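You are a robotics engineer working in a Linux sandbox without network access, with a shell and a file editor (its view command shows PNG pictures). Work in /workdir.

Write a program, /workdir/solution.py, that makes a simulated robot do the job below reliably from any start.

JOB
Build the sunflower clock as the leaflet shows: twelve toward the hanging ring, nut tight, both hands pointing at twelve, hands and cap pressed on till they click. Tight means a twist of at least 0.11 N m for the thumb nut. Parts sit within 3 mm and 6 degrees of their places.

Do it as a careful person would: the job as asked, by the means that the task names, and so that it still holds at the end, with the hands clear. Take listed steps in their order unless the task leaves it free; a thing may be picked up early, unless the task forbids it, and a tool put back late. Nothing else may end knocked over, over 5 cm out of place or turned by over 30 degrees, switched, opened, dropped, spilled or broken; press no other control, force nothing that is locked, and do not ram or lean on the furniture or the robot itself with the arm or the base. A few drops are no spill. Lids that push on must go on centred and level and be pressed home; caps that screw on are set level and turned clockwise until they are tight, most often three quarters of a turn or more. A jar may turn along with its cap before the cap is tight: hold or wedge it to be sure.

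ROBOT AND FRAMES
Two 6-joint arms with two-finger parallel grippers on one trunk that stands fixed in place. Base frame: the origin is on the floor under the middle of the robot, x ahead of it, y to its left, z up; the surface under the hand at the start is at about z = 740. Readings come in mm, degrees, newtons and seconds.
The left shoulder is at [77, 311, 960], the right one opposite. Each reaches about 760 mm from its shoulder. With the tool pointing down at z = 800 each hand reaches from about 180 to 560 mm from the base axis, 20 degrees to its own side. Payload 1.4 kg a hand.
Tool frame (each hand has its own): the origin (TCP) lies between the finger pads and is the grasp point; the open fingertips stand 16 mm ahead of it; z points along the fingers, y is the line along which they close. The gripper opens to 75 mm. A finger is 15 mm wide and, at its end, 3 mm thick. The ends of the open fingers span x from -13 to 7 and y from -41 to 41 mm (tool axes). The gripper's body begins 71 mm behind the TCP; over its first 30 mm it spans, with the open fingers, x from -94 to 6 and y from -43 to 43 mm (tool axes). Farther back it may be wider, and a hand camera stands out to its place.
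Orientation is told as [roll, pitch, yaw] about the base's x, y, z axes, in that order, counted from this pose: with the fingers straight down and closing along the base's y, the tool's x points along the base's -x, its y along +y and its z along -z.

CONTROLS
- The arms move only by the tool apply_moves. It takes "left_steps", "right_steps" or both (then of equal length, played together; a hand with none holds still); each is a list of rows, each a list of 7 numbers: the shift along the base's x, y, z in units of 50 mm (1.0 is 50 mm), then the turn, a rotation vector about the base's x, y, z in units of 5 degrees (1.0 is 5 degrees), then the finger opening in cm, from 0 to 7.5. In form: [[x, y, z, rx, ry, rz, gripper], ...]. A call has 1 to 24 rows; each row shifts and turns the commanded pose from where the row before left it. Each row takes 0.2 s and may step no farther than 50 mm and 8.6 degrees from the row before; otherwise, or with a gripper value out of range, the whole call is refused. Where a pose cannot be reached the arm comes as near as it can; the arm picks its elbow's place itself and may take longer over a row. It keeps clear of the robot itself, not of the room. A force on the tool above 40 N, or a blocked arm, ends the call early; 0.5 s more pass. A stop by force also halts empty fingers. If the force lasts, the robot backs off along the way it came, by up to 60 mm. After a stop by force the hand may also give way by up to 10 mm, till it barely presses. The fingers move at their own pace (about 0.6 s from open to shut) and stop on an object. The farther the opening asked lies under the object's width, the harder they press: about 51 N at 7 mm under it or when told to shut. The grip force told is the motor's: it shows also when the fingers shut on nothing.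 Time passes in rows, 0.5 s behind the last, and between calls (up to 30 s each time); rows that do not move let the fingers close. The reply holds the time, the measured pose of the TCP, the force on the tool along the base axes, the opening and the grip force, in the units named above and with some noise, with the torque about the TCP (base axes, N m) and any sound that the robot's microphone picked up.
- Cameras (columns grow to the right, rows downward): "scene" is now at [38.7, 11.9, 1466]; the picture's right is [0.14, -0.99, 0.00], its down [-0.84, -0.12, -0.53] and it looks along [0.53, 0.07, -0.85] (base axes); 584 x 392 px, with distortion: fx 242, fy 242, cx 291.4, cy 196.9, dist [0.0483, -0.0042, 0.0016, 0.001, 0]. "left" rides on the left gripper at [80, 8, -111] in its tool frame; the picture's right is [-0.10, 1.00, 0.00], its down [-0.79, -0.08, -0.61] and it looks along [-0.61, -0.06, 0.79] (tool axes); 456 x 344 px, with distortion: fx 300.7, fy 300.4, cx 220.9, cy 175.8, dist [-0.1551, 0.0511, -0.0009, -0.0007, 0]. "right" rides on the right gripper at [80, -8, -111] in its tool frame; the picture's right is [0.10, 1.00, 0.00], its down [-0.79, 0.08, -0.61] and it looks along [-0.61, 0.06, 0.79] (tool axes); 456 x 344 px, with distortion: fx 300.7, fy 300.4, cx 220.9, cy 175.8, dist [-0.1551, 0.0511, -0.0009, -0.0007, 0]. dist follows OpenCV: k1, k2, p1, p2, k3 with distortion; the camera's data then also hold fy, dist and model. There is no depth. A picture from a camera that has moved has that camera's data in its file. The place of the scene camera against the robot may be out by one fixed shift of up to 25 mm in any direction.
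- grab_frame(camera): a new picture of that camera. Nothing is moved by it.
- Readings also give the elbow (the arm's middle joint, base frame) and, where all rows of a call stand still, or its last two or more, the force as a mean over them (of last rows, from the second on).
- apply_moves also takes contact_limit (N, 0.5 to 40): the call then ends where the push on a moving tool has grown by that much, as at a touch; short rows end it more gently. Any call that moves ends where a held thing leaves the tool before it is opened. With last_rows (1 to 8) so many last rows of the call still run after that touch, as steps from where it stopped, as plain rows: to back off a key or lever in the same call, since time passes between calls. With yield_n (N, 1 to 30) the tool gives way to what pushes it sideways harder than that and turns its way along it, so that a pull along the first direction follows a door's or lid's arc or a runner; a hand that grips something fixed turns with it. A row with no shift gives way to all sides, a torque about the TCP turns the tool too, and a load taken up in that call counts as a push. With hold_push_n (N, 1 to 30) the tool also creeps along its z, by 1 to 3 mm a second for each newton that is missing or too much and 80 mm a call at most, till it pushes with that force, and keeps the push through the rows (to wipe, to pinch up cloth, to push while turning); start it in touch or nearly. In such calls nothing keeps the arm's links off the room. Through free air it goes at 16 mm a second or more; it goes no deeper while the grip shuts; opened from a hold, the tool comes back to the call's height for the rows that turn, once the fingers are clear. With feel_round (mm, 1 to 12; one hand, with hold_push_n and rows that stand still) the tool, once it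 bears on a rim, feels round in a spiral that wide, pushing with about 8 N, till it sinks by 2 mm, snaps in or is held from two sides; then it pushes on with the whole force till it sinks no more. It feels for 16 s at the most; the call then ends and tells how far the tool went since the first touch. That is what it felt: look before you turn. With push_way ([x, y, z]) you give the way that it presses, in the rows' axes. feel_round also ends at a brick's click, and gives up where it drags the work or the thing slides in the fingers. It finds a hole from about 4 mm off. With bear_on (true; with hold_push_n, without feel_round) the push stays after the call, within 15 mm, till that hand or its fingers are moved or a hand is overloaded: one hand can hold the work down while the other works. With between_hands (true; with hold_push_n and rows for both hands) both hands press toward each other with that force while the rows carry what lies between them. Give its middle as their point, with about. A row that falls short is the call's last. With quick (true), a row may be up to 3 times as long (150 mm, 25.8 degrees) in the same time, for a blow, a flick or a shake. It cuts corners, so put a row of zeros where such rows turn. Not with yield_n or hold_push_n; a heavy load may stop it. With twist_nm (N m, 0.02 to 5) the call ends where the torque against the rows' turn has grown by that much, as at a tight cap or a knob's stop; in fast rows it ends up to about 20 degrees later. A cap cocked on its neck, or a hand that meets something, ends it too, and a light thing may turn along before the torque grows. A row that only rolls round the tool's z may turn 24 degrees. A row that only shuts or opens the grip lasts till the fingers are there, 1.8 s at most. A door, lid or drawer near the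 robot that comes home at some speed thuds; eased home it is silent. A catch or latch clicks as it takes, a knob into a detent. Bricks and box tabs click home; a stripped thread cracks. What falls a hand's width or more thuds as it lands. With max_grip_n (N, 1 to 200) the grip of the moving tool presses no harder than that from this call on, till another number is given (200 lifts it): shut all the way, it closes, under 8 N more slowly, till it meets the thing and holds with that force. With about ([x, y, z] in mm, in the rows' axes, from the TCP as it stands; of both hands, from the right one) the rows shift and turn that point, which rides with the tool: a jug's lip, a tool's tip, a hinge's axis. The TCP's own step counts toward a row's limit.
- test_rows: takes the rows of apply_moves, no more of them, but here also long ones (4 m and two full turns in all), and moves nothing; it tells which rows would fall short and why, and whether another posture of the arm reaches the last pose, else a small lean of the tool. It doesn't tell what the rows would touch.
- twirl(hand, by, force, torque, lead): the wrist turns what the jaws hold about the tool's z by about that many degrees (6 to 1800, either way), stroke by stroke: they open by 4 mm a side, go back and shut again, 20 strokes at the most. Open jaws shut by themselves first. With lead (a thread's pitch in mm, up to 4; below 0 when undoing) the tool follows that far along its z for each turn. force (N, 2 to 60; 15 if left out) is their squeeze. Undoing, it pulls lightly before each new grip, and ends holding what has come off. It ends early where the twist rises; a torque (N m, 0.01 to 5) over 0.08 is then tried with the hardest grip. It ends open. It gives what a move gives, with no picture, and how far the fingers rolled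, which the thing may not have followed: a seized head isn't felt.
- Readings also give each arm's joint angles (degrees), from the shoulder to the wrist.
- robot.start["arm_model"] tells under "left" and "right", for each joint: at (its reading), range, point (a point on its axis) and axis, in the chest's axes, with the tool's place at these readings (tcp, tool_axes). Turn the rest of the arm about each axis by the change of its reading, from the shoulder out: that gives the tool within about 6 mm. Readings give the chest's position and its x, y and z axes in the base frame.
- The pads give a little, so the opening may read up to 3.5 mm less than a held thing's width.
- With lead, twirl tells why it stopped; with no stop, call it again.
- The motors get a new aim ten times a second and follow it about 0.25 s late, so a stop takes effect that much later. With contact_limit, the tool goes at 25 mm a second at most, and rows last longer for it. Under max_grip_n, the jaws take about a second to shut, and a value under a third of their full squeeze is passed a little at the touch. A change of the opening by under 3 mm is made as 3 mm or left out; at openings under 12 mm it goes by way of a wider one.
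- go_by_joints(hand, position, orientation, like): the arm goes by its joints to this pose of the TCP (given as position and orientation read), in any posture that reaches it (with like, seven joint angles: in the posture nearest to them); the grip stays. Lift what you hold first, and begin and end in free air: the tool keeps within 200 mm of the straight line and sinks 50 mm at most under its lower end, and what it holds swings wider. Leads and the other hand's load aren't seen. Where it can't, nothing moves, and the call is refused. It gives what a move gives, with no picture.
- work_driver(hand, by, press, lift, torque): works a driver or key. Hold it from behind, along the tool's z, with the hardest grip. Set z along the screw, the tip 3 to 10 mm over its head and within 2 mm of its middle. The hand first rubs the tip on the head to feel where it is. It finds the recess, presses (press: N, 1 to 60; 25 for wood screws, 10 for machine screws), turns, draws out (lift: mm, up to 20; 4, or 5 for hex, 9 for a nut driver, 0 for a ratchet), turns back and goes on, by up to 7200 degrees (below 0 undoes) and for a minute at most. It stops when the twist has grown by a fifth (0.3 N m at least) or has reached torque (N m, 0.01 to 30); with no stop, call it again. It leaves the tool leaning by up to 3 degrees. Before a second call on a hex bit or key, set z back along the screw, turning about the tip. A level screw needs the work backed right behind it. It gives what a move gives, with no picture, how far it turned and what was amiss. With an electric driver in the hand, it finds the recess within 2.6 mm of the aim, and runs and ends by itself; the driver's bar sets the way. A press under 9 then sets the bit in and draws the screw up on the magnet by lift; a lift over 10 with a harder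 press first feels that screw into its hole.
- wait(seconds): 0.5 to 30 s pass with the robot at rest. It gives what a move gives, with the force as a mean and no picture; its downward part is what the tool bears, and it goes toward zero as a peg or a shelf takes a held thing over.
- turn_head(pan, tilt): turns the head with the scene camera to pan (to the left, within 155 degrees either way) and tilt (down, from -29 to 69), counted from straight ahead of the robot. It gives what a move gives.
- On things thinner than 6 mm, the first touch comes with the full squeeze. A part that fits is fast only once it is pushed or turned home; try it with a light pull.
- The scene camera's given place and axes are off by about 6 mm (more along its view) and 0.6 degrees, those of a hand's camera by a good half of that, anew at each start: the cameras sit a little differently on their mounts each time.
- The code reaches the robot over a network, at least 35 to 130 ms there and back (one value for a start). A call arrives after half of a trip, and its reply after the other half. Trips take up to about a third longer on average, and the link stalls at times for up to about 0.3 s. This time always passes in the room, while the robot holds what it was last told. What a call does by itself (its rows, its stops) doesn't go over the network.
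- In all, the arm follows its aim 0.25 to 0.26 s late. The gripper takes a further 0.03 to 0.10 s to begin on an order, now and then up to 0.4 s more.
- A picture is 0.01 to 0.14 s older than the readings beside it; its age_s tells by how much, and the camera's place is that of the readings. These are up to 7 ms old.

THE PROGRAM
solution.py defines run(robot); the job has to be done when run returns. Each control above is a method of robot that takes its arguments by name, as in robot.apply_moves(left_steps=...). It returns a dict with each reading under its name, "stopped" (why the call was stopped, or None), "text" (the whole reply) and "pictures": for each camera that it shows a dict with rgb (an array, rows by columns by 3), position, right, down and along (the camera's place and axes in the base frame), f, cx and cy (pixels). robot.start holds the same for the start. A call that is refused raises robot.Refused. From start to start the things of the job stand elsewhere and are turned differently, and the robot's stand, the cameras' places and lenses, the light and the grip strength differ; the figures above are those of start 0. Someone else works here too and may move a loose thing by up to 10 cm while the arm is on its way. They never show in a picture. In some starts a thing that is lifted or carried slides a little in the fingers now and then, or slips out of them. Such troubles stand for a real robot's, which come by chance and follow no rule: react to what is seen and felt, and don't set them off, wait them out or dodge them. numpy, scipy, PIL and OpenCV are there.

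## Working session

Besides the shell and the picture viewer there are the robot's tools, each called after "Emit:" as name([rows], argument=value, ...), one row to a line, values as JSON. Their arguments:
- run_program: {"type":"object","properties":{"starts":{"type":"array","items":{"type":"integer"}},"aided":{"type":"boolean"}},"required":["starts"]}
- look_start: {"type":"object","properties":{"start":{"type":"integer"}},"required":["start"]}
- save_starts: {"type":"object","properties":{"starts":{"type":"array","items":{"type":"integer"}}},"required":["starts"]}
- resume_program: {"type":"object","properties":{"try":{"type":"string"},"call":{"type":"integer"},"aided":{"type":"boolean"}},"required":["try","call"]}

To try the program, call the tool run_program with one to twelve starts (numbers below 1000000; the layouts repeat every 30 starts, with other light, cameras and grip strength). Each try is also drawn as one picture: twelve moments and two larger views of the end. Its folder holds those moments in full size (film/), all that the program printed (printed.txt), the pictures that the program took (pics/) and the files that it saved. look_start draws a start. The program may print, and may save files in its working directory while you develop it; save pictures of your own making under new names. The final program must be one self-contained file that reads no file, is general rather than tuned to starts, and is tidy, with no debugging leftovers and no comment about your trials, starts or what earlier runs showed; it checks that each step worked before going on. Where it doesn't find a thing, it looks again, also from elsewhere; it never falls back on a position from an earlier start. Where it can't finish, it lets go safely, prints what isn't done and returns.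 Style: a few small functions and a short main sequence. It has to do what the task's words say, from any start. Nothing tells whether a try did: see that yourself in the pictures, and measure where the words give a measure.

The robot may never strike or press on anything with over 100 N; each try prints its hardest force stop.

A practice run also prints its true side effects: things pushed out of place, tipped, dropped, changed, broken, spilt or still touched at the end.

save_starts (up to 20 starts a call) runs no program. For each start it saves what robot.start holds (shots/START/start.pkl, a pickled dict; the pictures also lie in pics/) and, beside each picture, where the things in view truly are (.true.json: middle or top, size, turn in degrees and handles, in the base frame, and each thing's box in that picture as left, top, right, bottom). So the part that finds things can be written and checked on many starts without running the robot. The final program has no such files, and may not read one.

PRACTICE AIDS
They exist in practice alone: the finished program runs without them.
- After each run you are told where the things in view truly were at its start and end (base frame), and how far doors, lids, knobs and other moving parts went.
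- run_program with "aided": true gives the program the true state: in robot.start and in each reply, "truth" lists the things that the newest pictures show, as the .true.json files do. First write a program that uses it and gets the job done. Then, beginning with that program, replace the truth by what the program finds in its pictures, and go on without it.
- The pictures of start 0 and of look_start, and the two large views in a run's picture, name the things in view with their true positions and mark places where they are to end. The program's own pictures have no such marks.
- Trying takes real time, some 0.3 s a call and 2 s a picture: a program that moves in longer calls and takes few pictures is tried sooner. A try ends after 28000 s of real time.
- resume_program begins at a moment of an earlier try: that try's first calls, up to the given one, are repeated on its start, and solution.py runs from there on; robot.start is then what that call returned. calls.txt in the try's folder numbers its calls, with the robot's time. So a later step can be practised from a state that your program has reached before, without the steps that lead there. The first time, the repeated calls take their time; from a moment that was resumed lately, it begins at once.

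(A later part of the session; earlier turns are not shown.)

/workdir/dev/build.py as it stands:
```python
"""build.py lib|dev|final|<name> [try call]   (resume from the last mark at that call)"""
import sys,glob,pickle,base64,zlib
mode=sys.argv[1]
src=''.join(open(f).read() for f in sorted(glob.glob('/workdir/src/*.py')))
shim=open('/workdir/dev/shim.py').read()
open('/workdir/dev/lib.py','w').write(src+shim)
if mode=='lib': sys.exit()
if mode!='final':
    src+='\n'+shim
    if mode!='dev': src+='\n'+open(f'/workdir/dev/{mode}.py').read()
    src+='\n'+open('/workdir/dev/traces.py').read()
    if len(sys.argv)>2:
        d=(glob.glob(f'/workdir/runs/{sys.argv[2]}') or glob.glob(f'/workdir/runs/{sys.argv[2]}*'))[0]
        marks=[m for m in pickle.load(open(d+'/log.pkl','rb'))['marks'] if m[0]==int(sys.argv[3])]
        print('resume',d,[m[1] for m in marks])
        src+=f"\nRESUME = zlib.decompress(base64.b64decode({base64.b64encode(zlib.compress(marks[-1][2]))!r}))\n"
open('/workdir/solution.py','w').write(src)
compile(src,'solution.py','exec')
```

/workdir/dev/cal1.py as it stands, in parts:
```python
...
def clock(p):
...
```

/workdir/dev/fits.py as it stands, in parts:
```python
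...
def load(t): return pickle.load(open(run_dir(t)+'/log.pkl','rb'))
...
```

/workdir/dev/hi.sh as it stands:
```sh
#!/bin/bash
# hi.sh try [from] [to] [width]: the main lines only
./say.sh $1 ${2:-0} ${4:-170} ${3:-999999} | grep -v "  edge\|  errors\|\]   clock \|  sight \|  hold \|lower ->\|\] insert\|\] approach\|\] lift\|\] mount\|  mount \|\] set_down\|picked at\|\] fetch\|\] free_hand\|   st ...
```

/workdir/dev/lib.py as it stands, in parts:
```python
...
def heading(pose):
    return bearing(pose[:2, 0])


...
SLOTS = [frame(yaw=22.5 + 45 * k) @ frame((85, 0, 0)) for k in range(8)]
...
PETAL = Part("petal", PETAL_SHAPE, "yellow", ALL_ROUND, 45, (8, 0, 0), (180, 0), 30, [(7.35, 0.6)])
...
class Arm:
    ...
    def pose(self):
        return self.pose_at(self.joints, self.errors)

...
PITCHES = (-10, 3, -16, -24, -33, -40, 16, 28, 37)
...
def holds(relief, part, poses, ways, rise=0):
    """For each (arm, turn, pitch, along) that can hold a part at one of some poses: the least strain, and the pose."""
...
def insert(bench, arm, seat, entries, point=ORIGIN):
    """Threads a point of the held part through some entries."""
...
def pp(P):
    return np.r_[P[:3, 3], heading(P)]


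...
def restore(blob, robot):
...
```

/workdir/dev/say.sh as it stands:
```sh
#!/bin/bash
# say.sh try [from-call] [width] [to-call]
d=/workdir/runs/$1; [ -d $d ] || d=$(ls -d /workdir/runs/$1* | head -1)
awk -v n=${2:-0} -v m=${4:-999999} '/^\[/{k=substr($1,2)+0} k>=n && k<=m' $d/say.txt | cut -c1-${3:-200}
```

Emit:
run_program(starts=[81,77,61,64,72,79,83,89,62,73,74,76], aided=true)

```text
start 81: the program ran to its end; ended at 1219 s after 877 calls; force stops 0; side effects: none; picture: runs/038_start81/film.png
truly, at the start (base frame, mm): clock back middle [567.0, 105.0, 794.0], turned -90.0 degrees; wooden petal middle [290.0, 309.0, 745.0], turned -19.0 degrees; wooden petal middle [495.0, 304.0, 754.0], turned -147.0 degrees; wooden petal middle [585.0, 329.0, 754.0], turned 90.0 degrees; wooden petal middle [660.0, 329.0, 754.0], turned 90.0 degrees; wooden petal middle [360.0, -86.0, 751.0], turned -142.0 degrees; wooden petal middle [474.0, -310.0, 754.0], turned 1.0 degrees; wooden petal middle [560.0, 501.0, 754.0], turned 1.0 degrees; wooden petal middle [674.0, 521.0, 754.0], turned 114.0 degrees; seed face middle [630.0, -116.0, 758.0], turned 0.0 degrees; thumb nut middle [517.0, 435.0, 753.0], turned 106.0 degrees; hour hand middle [461.0, -230.0, 753.0], turned -90.0 degrees; end cap middle [444.0, 550.0, 746.0], turned -27.0 degrees; sunflower clock parts board middle [555.0, 105.0, 744.0], turned -90.0 degrees
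truly, at the end (base frame, mm): clock back middle [465.0, 11.0, 794.0], turned -88.0 degrees; wooden petal middle [290.0, 309.0, 745.0], turned -19.0 degrees; wooden petal middle [495.0, 304.0, 754.0], turned -147.0 degrees; wooden petal middle [585.0, 329.0, 754.0], turned 90.0 degrees; wooden petal middle [660.0, 329.0, 754.0], turned 90.0 degrees; wooden petal middle [296.0, -134.0, 745.0], turned -120.0 degrees; wooden petal middle [474.0, -310.0, 754.0], turned 1.0 degrees; wooden petal middle [560.0, 501.0, 754.0], turned 1.0 degrees; wooden petal middle [674.0, 521.0, 754.0], turned 114.0 degrees; seed face middle [630.0, -116.0, 758.0], turned 0.0 degrees; thumb nut middle [517.0, 435.0, 753.0], turned 106.0 degrees; hour hand middle [461.0, -230.0, 753.0], turned -90.0 degrees; minute hand middle [581.0, -255.0, 753.0], turned -90.0 degrees; end cap middle [444.0, 550.0, 746.0], turned -27.0 degrees; coffee bean beaker middle [340.0, -650.0, 920.0], turned 90.0 degrees; sponge middle [485.0, -555.0, 896.0]
Missed: the petal can't be brought to its place.
Missed: the petal can't be brought to its place.
Missed: the petal can't be brought to its place.
Missed: the petal can't be brought to its place.
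Missed: the petal can't be brought to its place.
Missed: the petal can't be brought to its place.
Not done: gave up after 6 tries. On the clock: [].
calls 877 sim 1218.5 real 1159 cpu 75

start 77: the program ran to its end; ended at 1133 s after 846 calls; force stops 1, the hardest at 40 N; side effects: none; picture: runs/038_start77/film.png
truly, at the start (base frame, mm): clock back middle [567.0, 105.0, 794.0], turned -90.0 degrees; wooden petal middle [405.0, 499.0, 754.0], turned -148.0 degrees; wooden petal middle [311.0, 318.0, 745.0], turned 33.0 degrees; wooden petal middle [585.0, 329.0, 754.0], turned 90.0 degrees; wooden petal middle [660.0, 329.0, 754.0], turned 90.0 degrees; wooden petal middle [418.0, -144.0, 754.0], turned 83.0 degrees; wooden petal middle [510.0, -119.0, 754.0], turned -90.0 degrees; wooden petal middle [558.0, 524.0, 754.0], turned 11.0 degrees; wooden petal middle [707.0, 488.0, 754.0], turned -57.0 degrees; seed face middle [625.0, -166.0, 758.0], turned 91.0 degrees; thumb nut middle [482.0, 370.0, 753.0], turned 143.0 degrees; hour hand middle [461.0, -230.0, 753.0], turned -90.0 degrees; minute hand middle [581.0, -255.0, 753.0], turned -90.0 degrees; end cap middle [223.0, 348.0, 746.0], turned -71.0 degrees; sunflower clock parts board middle [555.0, 105.0, 744.0], turned -90.0 degrees
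truly, at the end (base frame, mm): clock back middle [467.0, 15.0, 794.0], turned -87.0 degrees; wooden petal middle [404.0, 498.0, 754.0], turned -148.0 degrees; wooden petal middle [311.0, 318.0, 745.0], turned 33.0 degrees; wooden petal middle [585.0, 329.0, 754.0], turned 90.0 degrees; wooden petal middle [660.0, 329.0, 754.0], turned 90.0 degrees; wooden petal middle [247.0, -61.0, 745.0], turned 89.0 degrees; wooden petal middle [310.0, -150.0, 745.0], turned -121.0 degrees; wooden petal middle [558.0, 524.0, 754.0], turned 11.0 degrees; wooden petal middle [707.0, 488.0, 754.0], turned -57.0 degrees; seed face middle [625.0, -166.0, 758.0], turned 91.0 degrees; thumb nut middle [482.0, 370.0, 753.0], turned 143.0 degrees; hour hand middle [460.0, -230.0, 753.0], turned -90.0 degrees; minute hand middle [580.0, -255.0, 753.0], turned -90.0 degrees; end cap middle [223.0, 348.0, 746.0], turned -71.0 degrees; coffee bean beaker middle [340.0, -650.0, 920.0], turned 90.0 degrees; sponge middle [485.0, -555.0, 896.0]
Missed: the petal can't be brought to its place.
Missed: the petal can't be brought to its place.
Missed: the petal can't be brought to its place.
Missed: the petal can't be brought to its place.
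Missed: the right arm was stopped: stopped in row 1 (right hand): the force on the tool passed its limit at 40 N (the readings are from after the stop); the commanded pose is now the measured one.
Missed: the petal can't be brought to its place.
Not done: gave up after 6 tries. On the clock: [].
calls 846 sim 1132.9 real 1092 cpu 71

start 61: the program ran to its end; ended at 1254 s after 890 calls; force stops 1, the hardest at 40 N; side effects: none; picture: runs/038_start61/film.png
truly, at the start (base frame, mm): clock back middle [567.0, 105.0, 794.0], turned -90.0 degrees; wooden petal middle [346.0, 299.0, 750.0], turned -13.0 degrees; wooden petal middle [477.0, 394.0, 754.0], turned 88.0 degrees; wooden petal middle [585.0, 329.0, 754.0], turned 90.0 degrees; wooden petal middle [660.0, 329.0, 754.0], turned 90.0 degrees; wooden petal middle [285.0, 14.0, 745.0], turned 73.0 degrees; wooden petal middle [510.0, -119.0, 754.0], turned -90.0 degrees; wooden petal middle [585.0, 454.0, 754.0], turned 90.0 degrees; wooden petal middle [679.0, 492.0, 754.0], turned 7.0 degrees; seed face middle [630.0, -135.0, 758.0], turned -90.0 degrees; thumb nut middle [512.0, 515.0, 753.0], turned 32.0 degrees; hour hand middle [461.0, -230.0, 753.0], turned -90.0 degrees; end cap middle [370.0, 435.0, 747.0], turned -92.0 degrees; sunflower clock parts board middle [555.0, 105.0, 744.0], turned -90.0 degrees
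truly, at the end (base frame, mm): clock back middle [469.0, 18.0, 794.0], turned -88.0 degrees; wooden petal middle [345.0, 299.0, 750.0], turned -13.0 degrees; wooden petal middle [477.0, 394.0, 754.0], turned 88.0 degrees; wooden petal middle [585.0, 329.0, 754.0], turned 90.0 degrees; wooden petal middle [660.0, 329.0, 754.0], turned 90.0 degrees; wooden petal middle [247.0, 56.0, 745.0], turned 89.0 degrees; wooden petal middle [295.0, -133.0, 745.0], turned -120.0 degrees; wooden petal middle [585.0, 454.0, 754.0], turned 90.0 degrees; wooden petal middle [679.0, 492.0, 754.0], turned 7.0 degrees; seed face middle [630.0, -135.0, 758.0], turned -90.0 degrees; thumb nut middle [512.0, 515.0, 753.0], turned 32.0 degrees; hour hand middle [461.0, -230.0, 753.0], turned -90.0 degrees; minute hand middle [581.0, -255.0, 753.0], turned -90.0 degrees; end cap middle [370.0, 435.0, 747.0], turned -92.0 degrees; coffee bean beaker middle [340.0, -650.0, 920.0], turned 90.0 degrees; sponge middle [485.0, -555.0, 896.0]
Missed: the right arm was stopped: stopped in row 2 (right hand): the force on the tool passed its limit at 40 N (the readings are from after the stop); the commanded pose is now the measured one.
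Missed: the petal can't be brought to its place.
Missed: the petal can't be brought to its place.
Missed: the petal can't be brought to its place.
Missed: the petal can't be brought to its place.
Missed: the petal can't be brought to its place.
Not done: gave up after 6 tries. On the clock: [].
calls 890 sim 1253.7 real 1176 cpu 77

start 64: the program ran to its end; ended at 1239 s after 950 calls; force stops 0; side effects: none; picture: runs/038_start64/film.png
truly, at the start (base frame, mm): clock back middle [567.0, 105.0, 794.0], turned -90.0 degrees; wooden petal middle [453.0, 361.0, 754.0], turned -146.0 degrees; wooden petal middle [239.0, 183.0, 745.0], turned -136.0 degrees; wooden petal middle [585.0, 329.0, 754.0], turned 90.0 degrees; wooden petal middle [660.0, 329.0, 754.0], turned 90.0 degrees; wooden petal middle [360.0, -44.0, 751.0], turned -160.0 degrees; wooden petal middle [442.0, -127.0, 754.0], turned 174.0 degrees; wooden petal middle [728.0, 454.0, 753.0], turned 95.0 degrees; wooden petal middle [601.0, 463.0, 754.0], turned 56.0 degrees; seed face middle [615.0, -130.0, 758.0], turned 42.0 degrees; thumb nut middle [494.0, 469.0, 753.0], turned 114.0 degrees; hour hand middle [461.0, -230.0, 753.0], turned -90.0 degrees; minute hand middle [581.0, -255.0, 753.0], turned -90.0 degrees; end cap middle [440.0, 559.0, 747.0], turned 167.0 degrees; coffee bean beaker middle [340.0, -650.0, 920.0], turned 90.0 degrees; sponge middle [485.0, -555.0, 896.0]
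truly, at the end (base frame, mm): clock back middle [467.0, 10.0, 794.0], turned -88.0 degrees; wooden petal middle [453.0, 361.0, 754.0], turned -146.0 degrees; wooden petal middle [239.0, 183.0, 745.0], turned -136.0 degrees; wooden petal middle [585.0, 329.0, 754.0], turned 90.0 degrees; wooden petal middle [660.0, 329.0, 754.0], turned 90.0 degrees; wooden petal middle [249.0, 63.0, 745.0], turned -93.0 degrees; wooden petal middle [536.0, -190.0, 754.0], turned 180.0 degrees; wooden petal middle [729.0, 454.0, 753.0], turned 95.0 degrees; wooden petal middle [601.0, 463.0, 754.0], turned 56.0 degrees; seed face middle [280.0, -131.0, 749.0], turned 118.0 degrees; thumb nut middle [494.0, 469.0, 753.0], turned 114.0 degrees; hour hand middle [461.0, -230.0, 753.0], turned -90.0 degrees; minute hand middle [582.0, -255.0, 753.0], turned -90.0 degrees; end cap middle [440.0, 559.0, 747.0], turned 167.0 degrees; coffee bean beaker middle [340.0, -650.0, 920.0], turned 90.0 degrees; sponge middle [485.0, -555.0, 896.0]
Missed: the petal can't be brought to its place.
Missed: the petal can't be brought to its place.
Missed: the petal can't be brought to its place.
Missed: the petal can't be brought to its place.
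Missed: the petal can't be brought to its place.
Missed: the petal can't be brought to its place.
Not done: gave up after 6 tries. On the clock: [].
calls 950 sim 1238.5 real 1425 cpu 57

start 72: the program ran to its end; ended at 329 s after 239 calls; force stops 0; side effects: none; picture: runs/038_start72/film.png
truly, at the start (base frame, mm): clock back middle [567.0, 105.0, 794.0], turned -90.0 degrees; wooden petal middle [471.0, 313.0, 754.0], turned 15.0 degrees; wooden petal middle [449.0, 514.0, 754.0], turned 127.0 degrees; wooden petal middle [585.0, 329.0, 754.0], turned 90.0 degrees; wooden petal middle [680.0, 368.0, 754.0], turned -3.0 degrees; wooden petal middle [287.0, -9.0, 745.0], turned -6.0 degrees; wooden petal middle [347.0, -145.0, 745.0], turned 111.0 degrees; wooden petal middle [622.0, 513.0, 754.0], turned -26.0 degrees; wooden petal middle [728.0, 507.0, 753.0], turned 103.0 degrees; seed face middle [630.0, -135.0, 758.0], turned -90.0 degrees; thumb nut middle [505.0, 435.0, 753.0], turned -90.0 degrees; hour hand middle [461.0, -230.0, 753.0], turned -90.0 degrees; end cap middle [322.0, 356.0, 746.0], turned 71.0 degrees; sunflower clock parts board middle [555.0, 105.0, 744.0], turned -90.0 degrees
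truly, at the end (base frame, mm): clock back middle [591.0, 154.0, 794.0], turned -91.0 degrees; wooden petal middle [471.0, 313.0, 754.0], turned 15.0 degrees; wooden petal middle [449.0, 514.0, 754.0], turned 127.0 degrees; wooden petal middle [585.0, 329.0, 754.0], turned 90.0 degrees; wooden petal middle [680.0, 368.0, 754.0], turned -3.0 degrees; wooden petal middle [250.0, -50.0, 745.0], turned 90.0 degrees; wooden petal middle [347.0, -145.0, 745.0], turned 111.0 degrees; wooden petal middle [622.0, 513.0, 754.0], turned -26.0 degrees; wooden petal middle [728.0, 507.0, 753.0], turned 102.0 degrees; seed face middle [630.0, -135.0, 758.0], turned -90.0 degrees; thumb nut middle [505.0, 435.0, 753.0], turned -90.0 degrees; hour hand middle [461.0, -230.0, 753.0], turned -90.0 degrees; minute hand middle [581.0, -255.0, 753.0], turned -90.0 degrees; end cap middle [322.0, 356.0, 746.0], turned 71.0 degrees; coffee bean beaker middle [340.0, -650.0, 920.0], turned 90.0 degrees; sponge middle [485.0, -555.0, 896.0]
Missed: the clock back was not caught.
Missed: the clock back was not caught.
Missed: the clock back was not caught.
Missed: the clock back was not caught.
Missed: the clock back was not caught.
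Missed: the clock back was not caught.
Not done: gave up after 6 tries. On the clock: [].
calls 239 sim 329.0 real 320 cpu 23

start 79: the program ran to its end; ended at 1229 s after 939 calls; force stops 0; side effects: none; picture: runs/038_start79/film.png
truly, at the start (base frame, mm): clock back middle [555.0, 57.0, 794.0], turned -91.0 degrees; wooden petal middle [467.0, 292.0, 754.0], turned 142.0 degrees; wooden petal middle [336.0, 262.0, 750.0], turned -154.0 degrees; wooden petal middle [577.0, 280.0, 754.0], turned 89.0 degrees; wooden petal middle [727.0, 468.0, 752.0], turned -75.0 degrees; wooden petal middle [348.0, -171.0, 750.0], turned 74.0 degrees; wooden petal middle [493.0, -166.0, 754.0], turned -91.0 degrees; wooden petal middle [639.0, 475.0, 754.0], turned -93.0 degrees; wooden petal middle [669.0, 331.0, 754.0], turned 133.0 degrees; seed face middle [613.0, -184.0, 758.0], turned -91.0 degrees; thumb nut middle [505.0, 445.0, 753.0], turned -16.0 degrees; hour hand middle [441.0, -276.0, 753.0], turned -91.0 degrees; end cap middle [399.0, 428.0, 755.0], turned -29.0 degrees; sunflower clock parts board middle [542.0, 57.0, 744.0], turned -91.0 degrees
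truly, at the end (base frame, mm): clock back middle [456.0, 11.0, 794.0], turned -112.0 degrees; wooden petal middle [504.0, 77.0, 778.0], turned 45.0 degrees; wooden petal middle [530.0, 17.0, 778.0], turned 1.0 degrees; wooden petal middle [443.0, 100.0, 778.0], turned 91.0 degrees; wooden petal middle [386.0, -44.0, 778.0], turned -135.0 degrees; wooden petal middle [505.0, -42.0, 778.0], turned -44.0 degrees; wooden petal middle [446.0, -67.0, 778.0], turned -89.0 degrees; wooden petal middle [384.0, 75.0, 778.0], turned 136.0 degrees; wooden petal middle [360.0, 15.0, 778.0], turned -180.0 degrees; seed face middle [445.0, 16.0, 792.0], turned -111.0 degrees; thumb nut middle [445.0, 16.0, 805.0], turned -161.0 degrees; hour hand middle [459.0, 10.0, 817.0], turned -111.0 degrees; minute hand middle [469.0, 7.0, 828.0], turned -111.0 degrees; end cap middle [445.0, 16.0, 839.0], turned -79.0 degrees; coffee bean beaker middle [340.0, -700.0, 920.0], turned 90.0 degrees; sponge middle [485.0, -605.0, 896.0]
Missed: the petal is not where it was.
Missed: the left arm was stopped: stopped in row 7 (left hand): the held thing left the tool; the commanded pose is now the measured one.
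The clock is built.
calls 939 sim 1229.2 real 1892 cpu 73

start 83: the program ran to its end; ended at 1463 s after 1176 calls; force stops 0; side effects: none; picture: runs/038_start83/film.png
truly, at the start (base frame, mm): clock back middle [533.0, 101.0, 794.0], turned -179.0 degrees; wooden petal middle [418.0, 407.0, 754.0], turned 22.0 degrees; wooden petal middle [299.0, 296.0, 745.0], turned -63.0 degrees; wooden petal middle [585.0, 329.0, 754.0], turned 90.0 degrees; wooden petal middle [698.0, 374.0, 754.0], turned -10.0 degrees; wooden petal middle [423.0, -85.0, 754.0], turned -1.0 degrees; wooden petal middle [510.0, -119.0, 754.0], turned -90.0 degrees; wooden petal middle [585.0, 454.0, 754.0], turned 90.0 degrees; wooden petal middle [710.0, 516.0, 754.0], turned 89.0 degrees; seed face middle [630.0, -135.0, 758.0], turned -90.0 degrees; thumb nut middle [487.0, 520.0, 753.0], turned 148.0 degrees; hour hand middle [461.0, -230.0, 753.0], turned -90.0 degrees; minute hand middle [581.0, -255.0, 753.0], turned -90.0 degrees; end cap middle [446.0, 467.0, 755.0], turned -78.0 degrees; sunflower clock parts board middle [555.0, 105.0, 744.0], turned -90.0 degrees
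truly, at the end (base frame, mm): clock back middle [451.0, -11.0, 794.0], turned 160.0 degrees; wooden petal middle [512.0, 63.0, 778.0], turned 48.0 degrees; wooden petal middle [539.0, 4.0, 778.0], turned 3.0 degrees; wooden petal middle [452.0, 85.0, 778.0], turned 93.0 degrees; wooden petal middle [371.0, -4.0, 778.0], turned -176.0 degrees; wooden petal middle [457.0, -83.0, 778.0], turned -88.0 degrees; wooden petal middle [517.0, -56.0, 778.0], turned -43.0 degrees; wooden petal middle [394.0, 57.0, 778.0], turned 137.0 degrees; wooden petal middle [397.0, -62.0, 778.0], turned -132.0 degrees; seed face middle [455.0, 1.0, 792.0], turned 157.0 degrees; thumb nut middle [455.0, 1.0, 805.0], turned 19.0 degrees; hour hand middle [450.0, -14.0, 817.0], turned 159.0 degrees; minute hand middle [446.0, -23.0, 828.0], turned 160.0 degrees; end cap middle [455.0, 1.0, 839.0], turned -143.0 degrees; coffee bean beaker middle [340.0, -650.0, 920.0], turned 90.0 degrees; sponge middle [485.0, -555.0, 896.0]
Missed: the nut is not down on the face.
The clock is built.
calls 1176 sim 1462.7 real 2300 cpu 87

start 89: the program ran to its end; ended at 1795 s after 1287 calls; force stops 0; side effects: none; picture: runs/038_start89/film.png
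truly, at the start (base frame, mm): clock back middle [538.0, 82.0, 794.0], turned 1.0 degrees; wooden petal middle [236.0, 319.0, 745.0], turned 27.0 degrees; wooden petal middle [457.0, 519.0, 754.0], turned -47.0 degrees; wooden petal middle [560.0, 333.0, 754.0], turned -26.0 degrees; wooden petal middle [660.0, 329.0, 754.0], turned 90.0 degrees; wooden petal middle [278.0, -7.0, 745.0], turned -67.0 degrees; wooden petal middle [451.0, -118.0, 754.0], turned 164.0 degrees; wooden petal middle [616.0, 487.0, 754.0], turned -78.0 degrees; wooden petal middle [728.0, 498.0, 754.0], turned 158.0 degrees; seed face middle [603.0, -140.0, 758.0], turned 89.0 degrees; thumb nut middle [477.0, 410.0, 753.0], turned -11.0 degrees; hour hand middle [461.0, -230.0, 753.0], turned -90.0 degrees; end cap middle [420.0, 419.0, 755.0], turned -15.0 degrees; sunflower clock parts board middle [555.0, 105.0, 744.0], turned -90.0 degrees
truly, at the end (base frame, mm): clock back middle [450.0, 23.0, 794.0], turned 2.0 degrees; wooden petal middle [529.0, 46.0, 778.0], turned 24.0 degrees; wooden petal middle [371.0, 39.0, 778.0], turned 160.0 degrees; wooden petal middle [374.0, -26.0, 778.0], turned -155.0 degrees; wooden petal middle [486.0, -68.0, 778.0], turned -66.0 degrees; wooden petal middle [416.0, 87.0, 778.0], turned 114.0 degrees; wooden petal middle [481.0, 89.0, 778.0], turned 69.0 degrees; wooden petal middle [421.0, -69.0, 778.0], turned -111.0 degrees; wooden petal middle [522.0, 330.0, 754.0], turned -180.0 degrees; seed face middle [280.0, -137.0, 749.0], turned 179.0 degrees; thumb nut middle [477.0, 410.0, 753.0], turned -11.0 degrees; hour hand middle [461.0, -230.0, 753.0], turned -90.0 degrees; minute hand middle [582.0, -255.0, 753.0], turned -91.0 degrees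; end cap middle [420.0, 419.0, 755.0], turned -15.0 degrees; coffee bean beaker middle [340.0, -650.0, 920.0], turned 90.0 degrees; sponge middle [485.0, -555.0, 896.0]
Missed: the petal is not where it was.
Missed: the petal can't be brought to its place.
Missed: the petal can't be brought to its place.
Missed: the petal can't be brought to its place.
Missed: the petal can't be brought to its place.
Missed: the petal can't be brought to its place.
Missed: the petal can't be brought to its place.
Not done: gave up after 6 tries. On the clock: ['petal', 'petal', 'petal', 'petal', 'petal', 'petal', 'petal'].
calls 1287 sim 1795.4 real 2288 cpu 111

start 62: the program ran to its end; ended at 1239 s after 987 calls; force stops 0; side effects: none; picture: runs/038_start62/film.png
truly, at the start (base frame, mm): clock back middle [559.0, 107.0, 794.0], turned -91.0 degrees; wooden petal middle [367.0, 426.0, 752.0], turned -50.0 degrees; wooden petal middle [506.0, 332.0, 754.0], turned 89.0 degrees; wooden petal middle [597.0, 335.0, 754.0], turned -72.0 degrees; wooden petal middle [733.0, 397.0, 751.0], turned -93.0 degrees; wooden petal middle [334.0, -52.0, 745.0], turned 99.0 degrees; wooden petal middle [460.0, -321.0, 751.0], turned 4.0 degrees; wooden petal middle [588.0, 501.0, 754.0], turned -88.0 degrees; wooden petal middle [658.0, 455.0, 754.0], turned 89.0 degrees; seed face middle [689.0, -211.0, 758.0], turned -176.0 degrees; thumb nut middle [492.0, 444.0, 753.0], turned 19.0 degrees; hour hand middle [447.0, -226.0, 753.0], turned -91.0 degrees; minute hand middle [567.0, -253.0, 753.0], turned -91.0 degrees; end cap middle [419.0, 316.0, 755.0], turned 58.0 degrees; sponge middle [485.0, -555.0, 896.0]; sunflower clock parts board middle [547.0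, 107.0, 744.0], turned -91.0 degrees
truly, at the end (base frame, mm): clock back middle [457.0, 10.0, 794.0], turned -92.0 degrees; wooden petal middle [523.0, 41.0, 778.0], turned 21.0 degrees; wooden petal middle [479.0, 88.0, 778.0], turned 65.0 degrees; wooden petal middle [414.0, 91.0, 778.0], turned 111.0 degrees; wooden petal middle [409.0, -66.0, 778.0], turned -115.0 degrees; wooden petal middle [521.0, -23.0, 778.0], turned -23.0 degrees; wooden petal middle [475.0, -68.0, 778.0], turned -69.0 degrees; wooden petal middle [368.0, 44.0, 778.0], turned 156.0 degrees; wooden petal middle [365.0, -19.0, 778.0], turned -160.0 degrees; seed face middle [444.0, 11.0, 792.0], turned -92.0 degrees; thumb nut middle [444.0, 10.0, 805.0], turned -96.0 degrees; hour hand middle [460.0, 10.0, 817.0], turned -92.0 degrees; minute hand middle [470.0, 10.0, 828.0], turned -92.0 degrees; end cap middle [444.0, 10.0, 839.0], turned 32.0 degrees; coffee bean beaker middle [340.0, -650.0, 920.0], turned 90.0 degrees; sponge middle [485.0, -555.0, 896.0]
Missed: the fingers did not get down beside the face.
Missed: the nut is not down on the face.
The clock is built.
calls 987 sim 1238.5 real 1853 cpu 71

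start 73: the program ran to its end; ended at 1272 s after 910 calls; force stops 0; side effects: none; picture: runs/038_start73/film.png
truly, at the start (base frame, mm): clock back middle [567.0, 105.0, 794.0], turned -90.0 degrees; wooden petal middle [367.0, 317.0, 752.0], turned -31.0 degrees; wooden petal middle [499.0, 306.0, 754.0], turned 63.0 degrees; wooden petal middle [585.0, 329.0, 754.0], turned 90.0 degrees; wooden petal middle [699.0, 391.0, 754.0], turned 8.0 degrees; wooden petal middle [361.0, -141.0, 751.0], turned 151.0 degrees; wooden petal middle [510.0, -119.0, 754.0], turned -90.0 degrees; wooden petal middle [564.0, 483.0, 754.0], turned -92.0 degrees; wooden petal middle [657.0, 528.0, 754.0], turned -43.0 degrees; seed face middle [627.0, -149.0, 758.0], turned 10.0 degrees; thumb nut middle [506.0, 507.0, 753.0], turned -92.0 degrees; hour hand middle [461.0, -230.0, 753.0], turned -90.0 degrees; end cap middle [266.0, 456.0, 746.0], turned 61.0 degrees; sunflower clock parts board middle [555.0, 105.0, 744.0], turned -90.0 degrees
truly, at the end (base frame, mm): clock back middle [463.0, 9.0, 794.0], turned -88.0 degrees; wooden petal middle [367.0, 317.0, 752.0], turned -31.0 degrees; wooden petal middle [499.0, 306.0, 754.0], turned 63.0 degrees; wooden petal middle [585.0, 329.0, 754.0], turned 90.0 degrees; wooden petal middle [699.0, 391.0, 754.0], turned 8.0 degrees; wooden petal middle [361.0, -141.0, 751.0], turned 151.0 degrees; wooden petal middle [254.0, -102.0, 745.0], turned -90.0 degrees; wooden petal middle [564.0, 483.0, 754.0], turned -92.0 degrees; wooden petal middle [657.0, 528.0, 753.0], turned -43.0 degrees; seed face middle [627.0, -149.0, 758.0], turned 10.0 degrees; thumb nut middle [506.0, 507.0, 753.0],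 turned -92.0 degrees; hour hand middle [461.0, -230.0, 753.0], turned -90.0 degrees; minute hand middle [581.0, -255.0, 753.0], turned -90.0 degrees; end cap middle [266.0, 456.0, 746.0], turned 61.0 degrees; coffee bean beaker middle [340.0, -650.0, 920.0], turned 90.0 degrees; sponge middle [485.0, -555.0, 896.0]
Missed: the petal can't be brought to its place.
Missed: the petal can't be brought to its place.
Missed: the petal can't be brought to its place.
Missed: the petal can't be brought to its place.
Missed: the petal can't be brought to its place.
Missed: the petal can't be brought to its place.
Not done: gave up after 6 tries. On the clock: [].
calls 910 sim 1271.8 real 1230 cpu 109

start 74: the program ran to its end; ended at 1578 s after 1170 calls; force stops 0; side effects: none; picture: runs/038_start74/film.png
truly, at the start (base frame, mm): clock back middle [558.0, 167.0, 794.0], turned -90.0 degrees; wooden petal middle [482.0, 413.0, 754.0], turned 80.0 degrees; wooden petal middle [305.0, 455.0, 745.0], turned -73.0 degrees; wooden petal middle [575.0, 391.0, 754.0], turned 90.0 degrees; wooden petal middle [711.0, 429.0, 754.0], turned 0.0 degrees; wooden petal middle [350.0, 30.0, 751.0], turned 144.0 degrees; wooden petal middle [501.0, -57.0, 754.0], turned -90.0 degrees; wooden petal middle [624.0, 568.0, 754.0], turned 87.0 degrees; wooden petal middle [715.0, 545.0, 754.0], turned 141.0 degrees; seed face middle [621.0, -73.0, 758.0], turned -90.0 degrees; thumb nut middle [488.0, 581.0, 753.0], turned 149.0 degrees; hour hand middle [451.0, -168.0, 753.0], turned -90.0 degrees; minute hand middle [571.0, -193.0, 753.0], turned -90.0 degrees; end cap middle [416.0, 547.0, 755.0], turned 160.0 degrees; coffee bean beaker middle [340.0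, -600.0, 920.0], turned 90.0 degrees; sponge middle [485.0, -505.0, 896.0]
truly, at the end (base frame, mm): clock back middle [464.0, 16.0, 794.0], turned -146.0 degrees; wooden petal middle [540.0, 42.0, 778.0], turned 11.0 degrees; wooden petal middle [528.0, -21.0, 778.0], turned -33.0 degrees; wooden petal middle [506.0, 98.0, 778.0], turned 56.0 degrees; wooden petal middle [386.0, 74.0, 778.0], turned 146.0 degrees; wooden petal middle [410.0, -42.0, 778.0], turned -126.0 degrees; wooden petal middle [473.0, -56.0, 778.0], turned -79.0 degrees; wooden petal middle [442.0, 109.0, 778.0], turned 100.0 degrees; wooden petal middle [373.0, 10.0, 778.0], turned -169.0 degrees; seed face middle [457.0, 26.0, 792.0], turned -142.0 degrees; thumb nut middle [457.0, 26.0, 805.0], turned -36.0 degrees; hour hand middle [467.0, 14.0, 817.0], turned -144.0 degrees; minute hand middle [472.0, 5.0, 828.0], turned -146.0 degrees; end cap middle [457.0, 26.0, 839.0], turned 89.0 degrees; coffee bean beaker middle [340.0, -600.0, 920.0], turned 90.0 degrees; sponge middle [485.0, -505.0, 896.0]
Missed: the petal does not sit right.
Missed: the petal is not where it was.
Missed: the nut is not down on the face.
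Missed: the nut is not down on the face.
The clock is built.
calls 1170 sim 1577.5 real 2382 cpu 87

start 76: the program ran to its end; ended at 1306 s after 898 calls; force stops 0; side effects: none; picture: runs/038_start76/film.png
truly, at the start (base frame, mm): clock back middle [567.0, 5.0, 794.0], turned -90.0 degrees; wooden petal middle [236.0, 131.0, 745.0], turned -46.0 degrees; wooden petal middle [483.0, 257.0, 754.0], turned 73.0 degrees; wooden petal middle [585.0, 229.0, 754.0], turned 90.0 degrees; wooden petal middle [660.0, 229.0, 754.0], turned 90.0 degrees; wooden petal middle [361.0, -192.0, 750.0], turned -57.0 degrees; wooden petal middle [517.0, -423.0, 752.0], turned -160.0 degrees; wooden petal middle [580.0, 414.0, 754.0], turned 176.0 degrees; wooden petal middle [731.0, 286.0, 752.0], turned 94.0 degrees; seed face middle [567.0, -235.0, 758.0], turned 5.0 degrees; thumb nut middle [487.0, 417.0, 753.0], turned 44.0 degrees; hour hand middle [461.0, -330.0, 753.0], turned -90.0 degrees; end cap middle [331.0, 241.0, 746.0], turned -20.0 degrees; sunflower clock parts board middle [555.0, 5.0, 744.0], turned -90.0 degrees
truly, at the end (base frame, mm): clock back middle [466.0, 15.0, 794.0], turned -87.0 degrees; wooden petal middle [255.0, 137.0, 745.0], turned 30.0 degrees; wooden petal middle [482.0, 257.0, 754.0], turned 73.0 degrees; wooden petal middle [585.0, 229.0, 754.0], turned 90.0 degrees; wooden petal middle [660.0, 229.0, 754.0], turned 90.0 degrees; wooden petal middle [299.0, -127.0, 745.0], turned 121.0 degrees; wooden petal middle [517.0, -423.0, 752.0], turned -160.0 degrees; wooden petal middle [580.0, 414.0, 754.0], turned 176.0 degrees; wooden petal middle [731.0, 286.0, 752.0], turned 94.0 degrees; seed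 face middle [567.0, -235.0, 758.0], turned 5.0 degrees; thumb nut middle [487.0, 417.0, 753.0], turned 44.0 degrees; hour hand middle [460.0, -330.0, 753.0], turned -90.0 degrees; minute hand middle [580.0, -355.0, 753.0], turned -90.0 degrees; sponge middle [485.0, -655.0, 896.0]; coffee bean beaker middle [340.0, -750.0, 920.0], turned 90.0 degrees
Missed: the petal can't be brought to its place.
Missed: the petal can't be brought to its place.
Missed: the petal can't be brought to its place.
Missed: the petal can't be brought to its place.
Missed: the petal can't be brought to its place.
Missed: the petal can't be brought to its place.
Not done: gave up after 6 tries. On the clock: [].
calls 898 sim 1305.8 real 1251 cpu 111
```

```bash
cd /workdir/dev; ./hi.sh 038_start81 0 160 200 | tail -32; echo; ./hi.sh 038_start72 60 130 220
```

```text
[36 51s] gather 
[37 51s] survey missing [] tray [559.5 105.  749.    0.2] clock [554.9 106.7 774.4   0.1] face[ 630.6 -115.1  751.5   89.6] petal[ 496.2  306.9  747.7 -147.4] petal[ 362.5  -86.3  743.5 -143.5] petal[
[37 51s] set_petal 
[37 51s] centre_clock 
[40 61s]   located petal[ 359.8  -87.4  744.9 -141.8] tilt 8.11 true [360.0, -86.0, 751.0] -142.0 tilt 8
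[40 61s]   -> move R tool[350.6 -92.5 760.6  39.2] lean 17 to[ 295. -135.  740. -120.]
[56 85s] shift_clock  [451.5  10.  773.    0. ]
[61 95s]   located clock back[555.5 104.2 772.8   0. ] tilt 0.1 true [567.0, 105.0, 794.0] -90.0 tilt 0
[61 95s]   -> set L tool[550.8 104.2 800.9   0.1] lean 24 to[451.5  10.  773.    0. ]
[80 126s]   located petal[ 291.8 -135.2  737.8 -121.5] tilt 0.22 true [293.0, -135.0, 745.0] -122.0 tilt 0
[80 126s]   -> move R tool[ 287.3 -142.7  754.6   58.5] lean 10 to[ 295. -135.  740. -120.]
[100 152s]   located petal[ 294.4 -135.1  738.6 -120.2] tilt 0.29 true [296.0, -134.0, 745.0] -120.0 tilt 0
[100 152s]   -> move R tool[ 290.  -142.7  755.5   59.8] lean 10 to[ 295. -135.  740. -120.]
[121 180s]   located petal[ 294.9 -134.8  737.2 -119.1] tilt 0.29 true [295.0, -134.0, 745.0] -120.0 tilt 0
[121 180s]   -> move R tool[ 290.6 -142.4  754.    60.9] lean 10 to[ 295. -135.  740. -120.]
[138 206s]   located petal[ 293.6 -135.6  738.6 -120.2] tilt 0.29 true [295.0, -135.0, 745.0] -120.0 tilt 0
[138 206s]   -> move R tool[ 289.2 -143.1  755.5   59.8] lean 10 to[ 295. -135.  740. -120.]
[155 230s]   located petal[ 294.2 -132.6  737.5 -118.8] tilt 0.18 true [296.0, -134.0, 745.0] -120.0 tilt 0
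[155 230s]   -> move R tool[ 290.  -140.3  754.3   61.2] lean 10 to[ 295. -135.  740. -120.]

[61 94s]   located clock back[579.5 153.9 772.5 -46.4] tilt 0.06 true [591.0, 154.0, 794.0] -91.0 tilt 0
[61 94s]   -> set L tool[576.2 157.3 800.6 -46.4] lean 24 to[452.  10. 773. -45.]
[69 102s]   MISSED in pick the clock back was not caught
[73 107s] set_petal 
[73 107s] centre_clock 
[76 113s]   located petal[248.1 -46.3 742.   89.9] tilt 0.14 true [247.0, -42.0, 745.0] 90.0 tilt 0
[76 113s]   -> move L tool[248.1 -37.5 758.8 -90.1] lean 10 to[250.  -52.2 740.   90. ]
[90 132s] shift_clock  [452.  10. 773. -45.]
[93 136s]   located clock back[579.6 153.  772.6 -46.6] tilt 0.09 true [591.0, 154.0, 794.0] -91.0 tilt 0
[93 136s]   -> set L tool[576.3 156.4 800.7 -46.6] lean 24 to[452.  10. 773. -45.]
[100 144s]   MISSED in pick the clock back was not caught
[104 149s] set_petal 
[104 149s] centre_clock 
[107 155s]   located petal[253.1 -52.3 742.   90.7] tilt 0.31 true [251.0, -48.0, 745.0] 90.0 tilt 0
[107 155s]   -> move L tool[253.  -43.4 758.8 -89.3] lean 10 to[250.  -52.2 740.   90. ]
[124 176s] shift_clock  [452.  10. 773. -45.]
[127 181s]   located clock back[579.2 153.3 772.7 -46.6] tilt 0.07 true [591.0, 154.0, 794.0] -91.0 tilt 0
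[127 181s]   -> set L tool[576.  156.7 800.8 -46.6] lean 24 to[452.  10. 773. -45.]
```

```bash
cd /workdir/dev && cat mock.py; cat st.py
```

```text
import sys;sys.path.insert(0,'/workdir/dev')
from ts import *
PARTS={'wooden petal':PETAL,'seed face':FACE,'thumb nut':NUT,'end cap':CAP,'hour hand':HOUR,'minute hand':MINUTE}
def bench_of(s):
    class R: start=pickle.load(open(f'/workdir/shots/{s}/start.pkl','rb'))
    b=Bench(R);T=truth(s);seen=[]
    c=[t for t in T if t['name']=='clock back'][0];b.clock.pose=frame((*c['centre'][:2],STAR),c['yaw']+90)@frame((-12,0,0))
    tr=[t for t in T if 'board' in t['name']];b.tray=frame((*tr[0]['centre'][:2],BOARD)) if tr else level(b.clock.pose,BOARD)
    for t in T:
        if t['name'] in PARTS:
            p=PARTS[t['name']];yaw=t['yaw']+(90 if p in(FACE,HOUR,MINUTE) else 0);h=p.shape.points[:,2].max()
            P=frame(t['centre'],yaw)@frame(({HOUR.name:-15.5,MINUTE.name:-25.5}.get(p.name,0),0,-h/2))
            if t.get('tilt',0)>3:
                r=b.relief();best=None
                for a in range(0,360,15):
                    Q=frame(t['centre'])@frame(yaw=a)@frame(pitch=t['tilt'])@frame(yaw=yaw-a)@frame((0,0,-h/2));m=carry(Q,p.shape.marks[:,:3]);pen=(Relief([(TRAY,b.tray)]).under(m)-m[:,2]).max()
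                    if best is None or pen<best[0]: best=pen,Q
                if p is PETAL: P=best[1]
            b.loose.append(Thing(p,P))
    return b
if __name__=='__main__':
  for s in map(int,sys.argv[1:] or range(30)):
    b=bench_of(s);o=[];t0=time.time()
    def do(th,goal,aside=False):
        txt=th.part.name[:3]
        for _ in range(7):
            try: p=plan(b,th,goal,aside)
            except Missed: txt+=f' FAIL{th.pose[:2,3]}';break
            if p.kind=='drag':
                from push_sim import shove
                new=shove(th.part,th.pose,carry(p.tool,TIP),carry(p.target,TIP));new[2,3]=carry(p.target,TIP)[2]
                txt+=' D';th.pose=new;continue
            txt+=f" {p.arm.side[0]}{tilt(p.tool@FLIP):.0f}"
            if p.kind=='set' and th.part is PETAL: txt+='>%.0f'%(heading(goal)%360)+('o' if (inv(th.pose)@p.tool)[0,0]<0 else 'i')
            th.pose=p.target
            if p.kind=='set' or aside and p.kind=='move': break
        else: txt+=' FAIL'
        o.append(txt)
    W=frame(b.work_spot,heading(b.clock.pose))
    for th in list(b.loose):
        pts=carry(th.pose,th.part.shape.points)[:,:2]
        if norm(pts-W[:2,3],axis=1).min()<(150 if th.pose[0,3]>280 else 250) or min(norm(pts-w,axis=1).min() for w in np.linspace(b.clock.pose[:2,3],W[:2,3],6))<100:
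            do(th,W@free_slot(b,th,W) if th.part is PETAL else raised(W,10),True);o[-1]='*'+o[-1]
    do(b.clock,W)
    for th in sorted([t for t in b.loose if t.part is PETAL],key=lambda t:norm(t.pose[:3,3]-shoulder('left')) if t.pose[1,3]>10 else 0):
        S=free_slot(b,th,b.clock.pose)
        do(th,b.clock.pose@S);b.loose.remove(th);th.pose=S;b.mounted.append(th)
    for p,z in((FACE,10),(NUT,28),(HOUR,38.7),(MINUTE,50),(CAP,59)):
        for th in [t for t in b.loose if t.part is p]:
            do(th,raised(b.clock.pose,z+(3 if p is CAP else 0)));b.loose.remove(th);th.pose=frame((0,0,z));b.mounted.append(th)
    print(s,round(time.time()-t0),'|'.join(o).replace('pet ',''),round(heading(b.clock.pose)),flush=True)
import sys;sys.path.insert(0,'/workdir/dev')
from fits import *
def bench_at(t,n=None,name=None):
    M=load(t)['marks']
    m=[m for m in M if (n is None or m[0]==n) and (name is None or m[1]==name)][-1]
    return restore(m[2],None)
```

```bash
cd /workdir/dev && ./say.sh 038_start72 0 200 70 | grep -v "edge\|errors"
```

```text
[7 8s]   mount [-2.2  2.3 -2.5 -0.2  0.1  0.2] 0.81
[10 13s]   clock [553.8 101.4 773.8   0.2] d [  0.1 -15.   -4.   -1.1   0.5   0.1] tilt 1.2 share 0.9 true [567.0, 105.0, 794.0] -90.0 tilt 0
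[13 17s]   clock [555.8 100.6 773.4  -0.1] d [-0.6 -4.   0.3 -0.5 -0.1 -0.2] tilt 0.48 share 0.93 true [567.0, 105.0, 794.0] -90.0 tilt 0
[16 21s]   clock [582.2 152.6 775.1  -2.5] d [25.2 55.1  2.4  0.3 -0.6 -1.2] tilt 0.45 share 0.93 true [591.0, 154.0, 794.0] -91.0 tilt 0
[19 25s]   clock [579.8 155.6 773.2  -2.1] d [-1.8  2.1 -0.9  0.5 -0.2 -0.1] tilt 0.66 share 0.94 true [591.0, 154.0, 794.0] -91.0 tilt 0
[20 25s]   mount [ 3.1  3.7  1.5 -0.1 -0.1 -0.1] 0.75
[25 34s]   clock [577.5 149.8 772.1  -2.5] d [-1.9 -6.2 -1.1 -0.3  0.9 -0.8] tilt 0.71 share 0.92 true [591.0, 154.0, 794.0] -91.0 tilt 0
[28 38s]   clock [581.1 152.5 771.8  -1.9] d [ 1.7 -1.6 -1.4  0.1  0.  -0. ] tilt 0.06 share 0.93 true [591.0, 154.0, 794.0] -91.0 tilt 0
[31 41s]   clock [578.5 156.7 774.3  -1.7] d [-2.2  3.7  1.8  0.1 -0.1  0.1] tilt 0.2 share 0.93 true [591.0, 154.0, 794.0] -91.0 tilt 0
[34 45s]   clock [578.5 157.9 776.2  -1.5] d [-0.9  1.6  2.7  0.2  0.1 -0.1] tilt 0.29 share 0.94 true [591.0, 154.0, 794.0] -91.0 tilt 0
[38 52s] gather 
[39 52s] survey missing [] tray [560.   97.8 749.    0.2] clock [579.  157.5 776.5 -46.4] face[ 632.1 -137.6  752.1    0.6] petal[473.7 321.1 749.5  14.9] petal[285.9 -11.4 740.6  -6.1] petal[ 348.4 -
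[39 52s] set_petal 
[39 52s] centre_clock 
[39 52s] fetch  petal[285.9 -11.4 740.6  -6.1] [530.5 -22.5 773.  -22.5]
[42 62s]   located petal[289.7  -6.7 738.4  -6.4] tilt 0.36 true [287.0, -9.0, 745.0] -6.0 tilt 0
[42 62s]   -> move R tool[300.5  -7.9 754.4  -6.4] lean 3 to[250.  -37.2 740.   90. ]
[42 62s] lift  petal[289.7  -6.7 738.4  -6.4] R [300.5  -7.9 754.4 173.6]
[44 65s]   sight petal[289.1  -5.7 739.9  -6.3] 0.97
[49 70s]   picked at [ 8.3  2.1 -0.7] w 43.5 F [-1.  -1.3  7.4]
[50 70s]   hold [10.4  0.1 16.5] d [-0.2  2.1  0.3  0.   0.1  0.9] share 0.94 at [289.2  -3.6 739.1  -5.4] tilt 0.75 true [287.0, -7.0, 745.0] -6.0 tilt 0
[51 72s] set_down R [250.  -37.2 740.   90. ]
[56 83s] shift_clock  [452.  10. 773. -45.]
[61 94s]   clock [579.5 153.8 772.2 -46.4] d [ 3.  -2.2 -4.2 -0.  -0.1 -0. ] tilt 0.07 share 0.91 true [591.0, 154.0, 794.0] -91.0 tilt 0
[61 94s]   located clock back[579.5 153.9 772.5 -46.4] tilt 0.06 true [591.0, 154.0, 794.0] -91.0 tilt 0
[61 94s]   -> set L tool[576.2 157.3 800.6 -46.4] lean 24 to[452.  10. 773. -45.]
[63 96s]   clock [579.4 153.3 772.9 -46.4] d [ 0.4 -0.4  0.4  0.2  0.   0. ] tilt 0.19 share 0.92 true [591.0, 154.0, 794.0] -91.0 tilt 0
[63 96s]   sight clock back[579.4 153.3 772.9 -46.4] 0.92
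[69 102s]   MISSED in pick the clock back was not caught
[69 102s] free_hand  L
```

```bash
cd /workdir/dev && python3 build.py lib && cat > /tmp/q.py <<'E'
import sys;sys.path.insert(0,'/workdir/dev')
from st import *
for t in ('038_start81','038_start89'):
    M=load(t)['marks']; m=[m for m in M if m[1]=='fetch'][-1]; b=restore(m[2],None)
    print(t,m[0],pp(b.clock.pose),[a.errors for a in b.arms])
    relief=b.relief()
    ways=list(itertools.product(b.arms,PETAL.turns,[p for p in PITCHES if abs(p)<30]))
    for k,S in enumerate(SLOTS):
        if any(t.pose is S for t in b.mounted): continue
        sets=holds(relief,PETAL,[b.clock.pose@S],ways,12.35)
        print(round(heading(b.clock.pose@S)),[(w[0].side[0],w[1],w[2],round(float(c[0]),1)) for w,c in sets.items()])
E
python3 /tmp/q.py
```

```text
038_start81 739 [452.7   6.7 776.4   2.2] [array([ 0.2, -0.1,  0.3,  1.6, -0.7,  0.4,  0.2, -0.2, -0.6]), array([-0.2,  0.2, -0. , -1.4, -0.1,  2. , -0.1,  0.2, -0.9])]
25 [('l', 0, -24, 2.5)]
70 [('l', 180, -10, 1.0), ('l', 180, 3, 1.7), ('l', 180, -16, 1.3), ('l', 180, -24, 1.7), ('l', 0, -10, 1.4), ('l', 0, 3, 1.6), ('l', 0, -16, 1.8), ('l', 0, -24, 2.5), ('l', 0, 16, 1.3), ('l', 0, 28, 1.9)]
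115 [('l', 180, -10, 0.8), ('l', 180, 3, 1.6), ('l', 180, -16, 1.1), ('l', 180, -24, 1.6), ('r', 180, 3, 3.3), ('r', 0, -24, 3.3)]
160 [('l', 180, -10, 0.9), ('l', 180, 3, 1.5), ('l', 180, -16, 1.2), ('l', 180, -24, 1.8), ('r', 180, -10, 1.1), ('r', 180, 3, 1.8), ('r', 180, -16, 1.5), ('r', 180, -24, 2.0), ('r', 0, -10, 3.1), ('r', 0, 3, 2.3), ('r', 0, 16, 1.8), ('r', 0, 28, 2.2)]
-155 [('l', 180, -10, 0.9), ('l', 180, 3, 1.5), ('l', 180, -16, 1.3), ('l', 180, -24, 1.8), ('l', 0, -10, 2.0), ('l', 0, 3, 1.9), ('l', 0, -16, 3.1), ('l', 0, 16, 1.5), ('l', 0, 28, 2.1), ('r', 180, -10, 0.7), ('r', 180, 3, 1.3), ('r', 180, -16, 1.0), ('r', 180, -24, 1.6)]
-110 [('l', 180, 3, 3.4), ('l', 0, -16, 3.3), ('l', 0, -24, 2.0), ('r', 180, -10, 0.5), ('r', 180, 3, 1.1), ('r', 180, -16, 0.8), ('r', 180, -24, 1.4)]
-65 [('r', 180, -10, 0.9), ('r', 180, 3, 1.4), ('r', 180, -16, 1.3), ('r', 180, -24, 1.8), ('r', 0, -10, 1.0), ('r', 0, 3, 1.4), ('r', 0, -16, 1.4), ('r', 0, -24, 2.0), ('r', 0, 16, 1.3), ('r', 0, 28, 2.5)]
-20 []
038_start89 1145 [451.7  10.2 774.6  92.3] [array([-0. ,  0. ,  0.4,  2. ,  2. , -0. , -0.5,  1. ,  0.1]), array([-0.1, -0.1,  0.2,  2.2, -1.4, -0.4,  0.5, -1.2, -0.4])]
-20 []
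```

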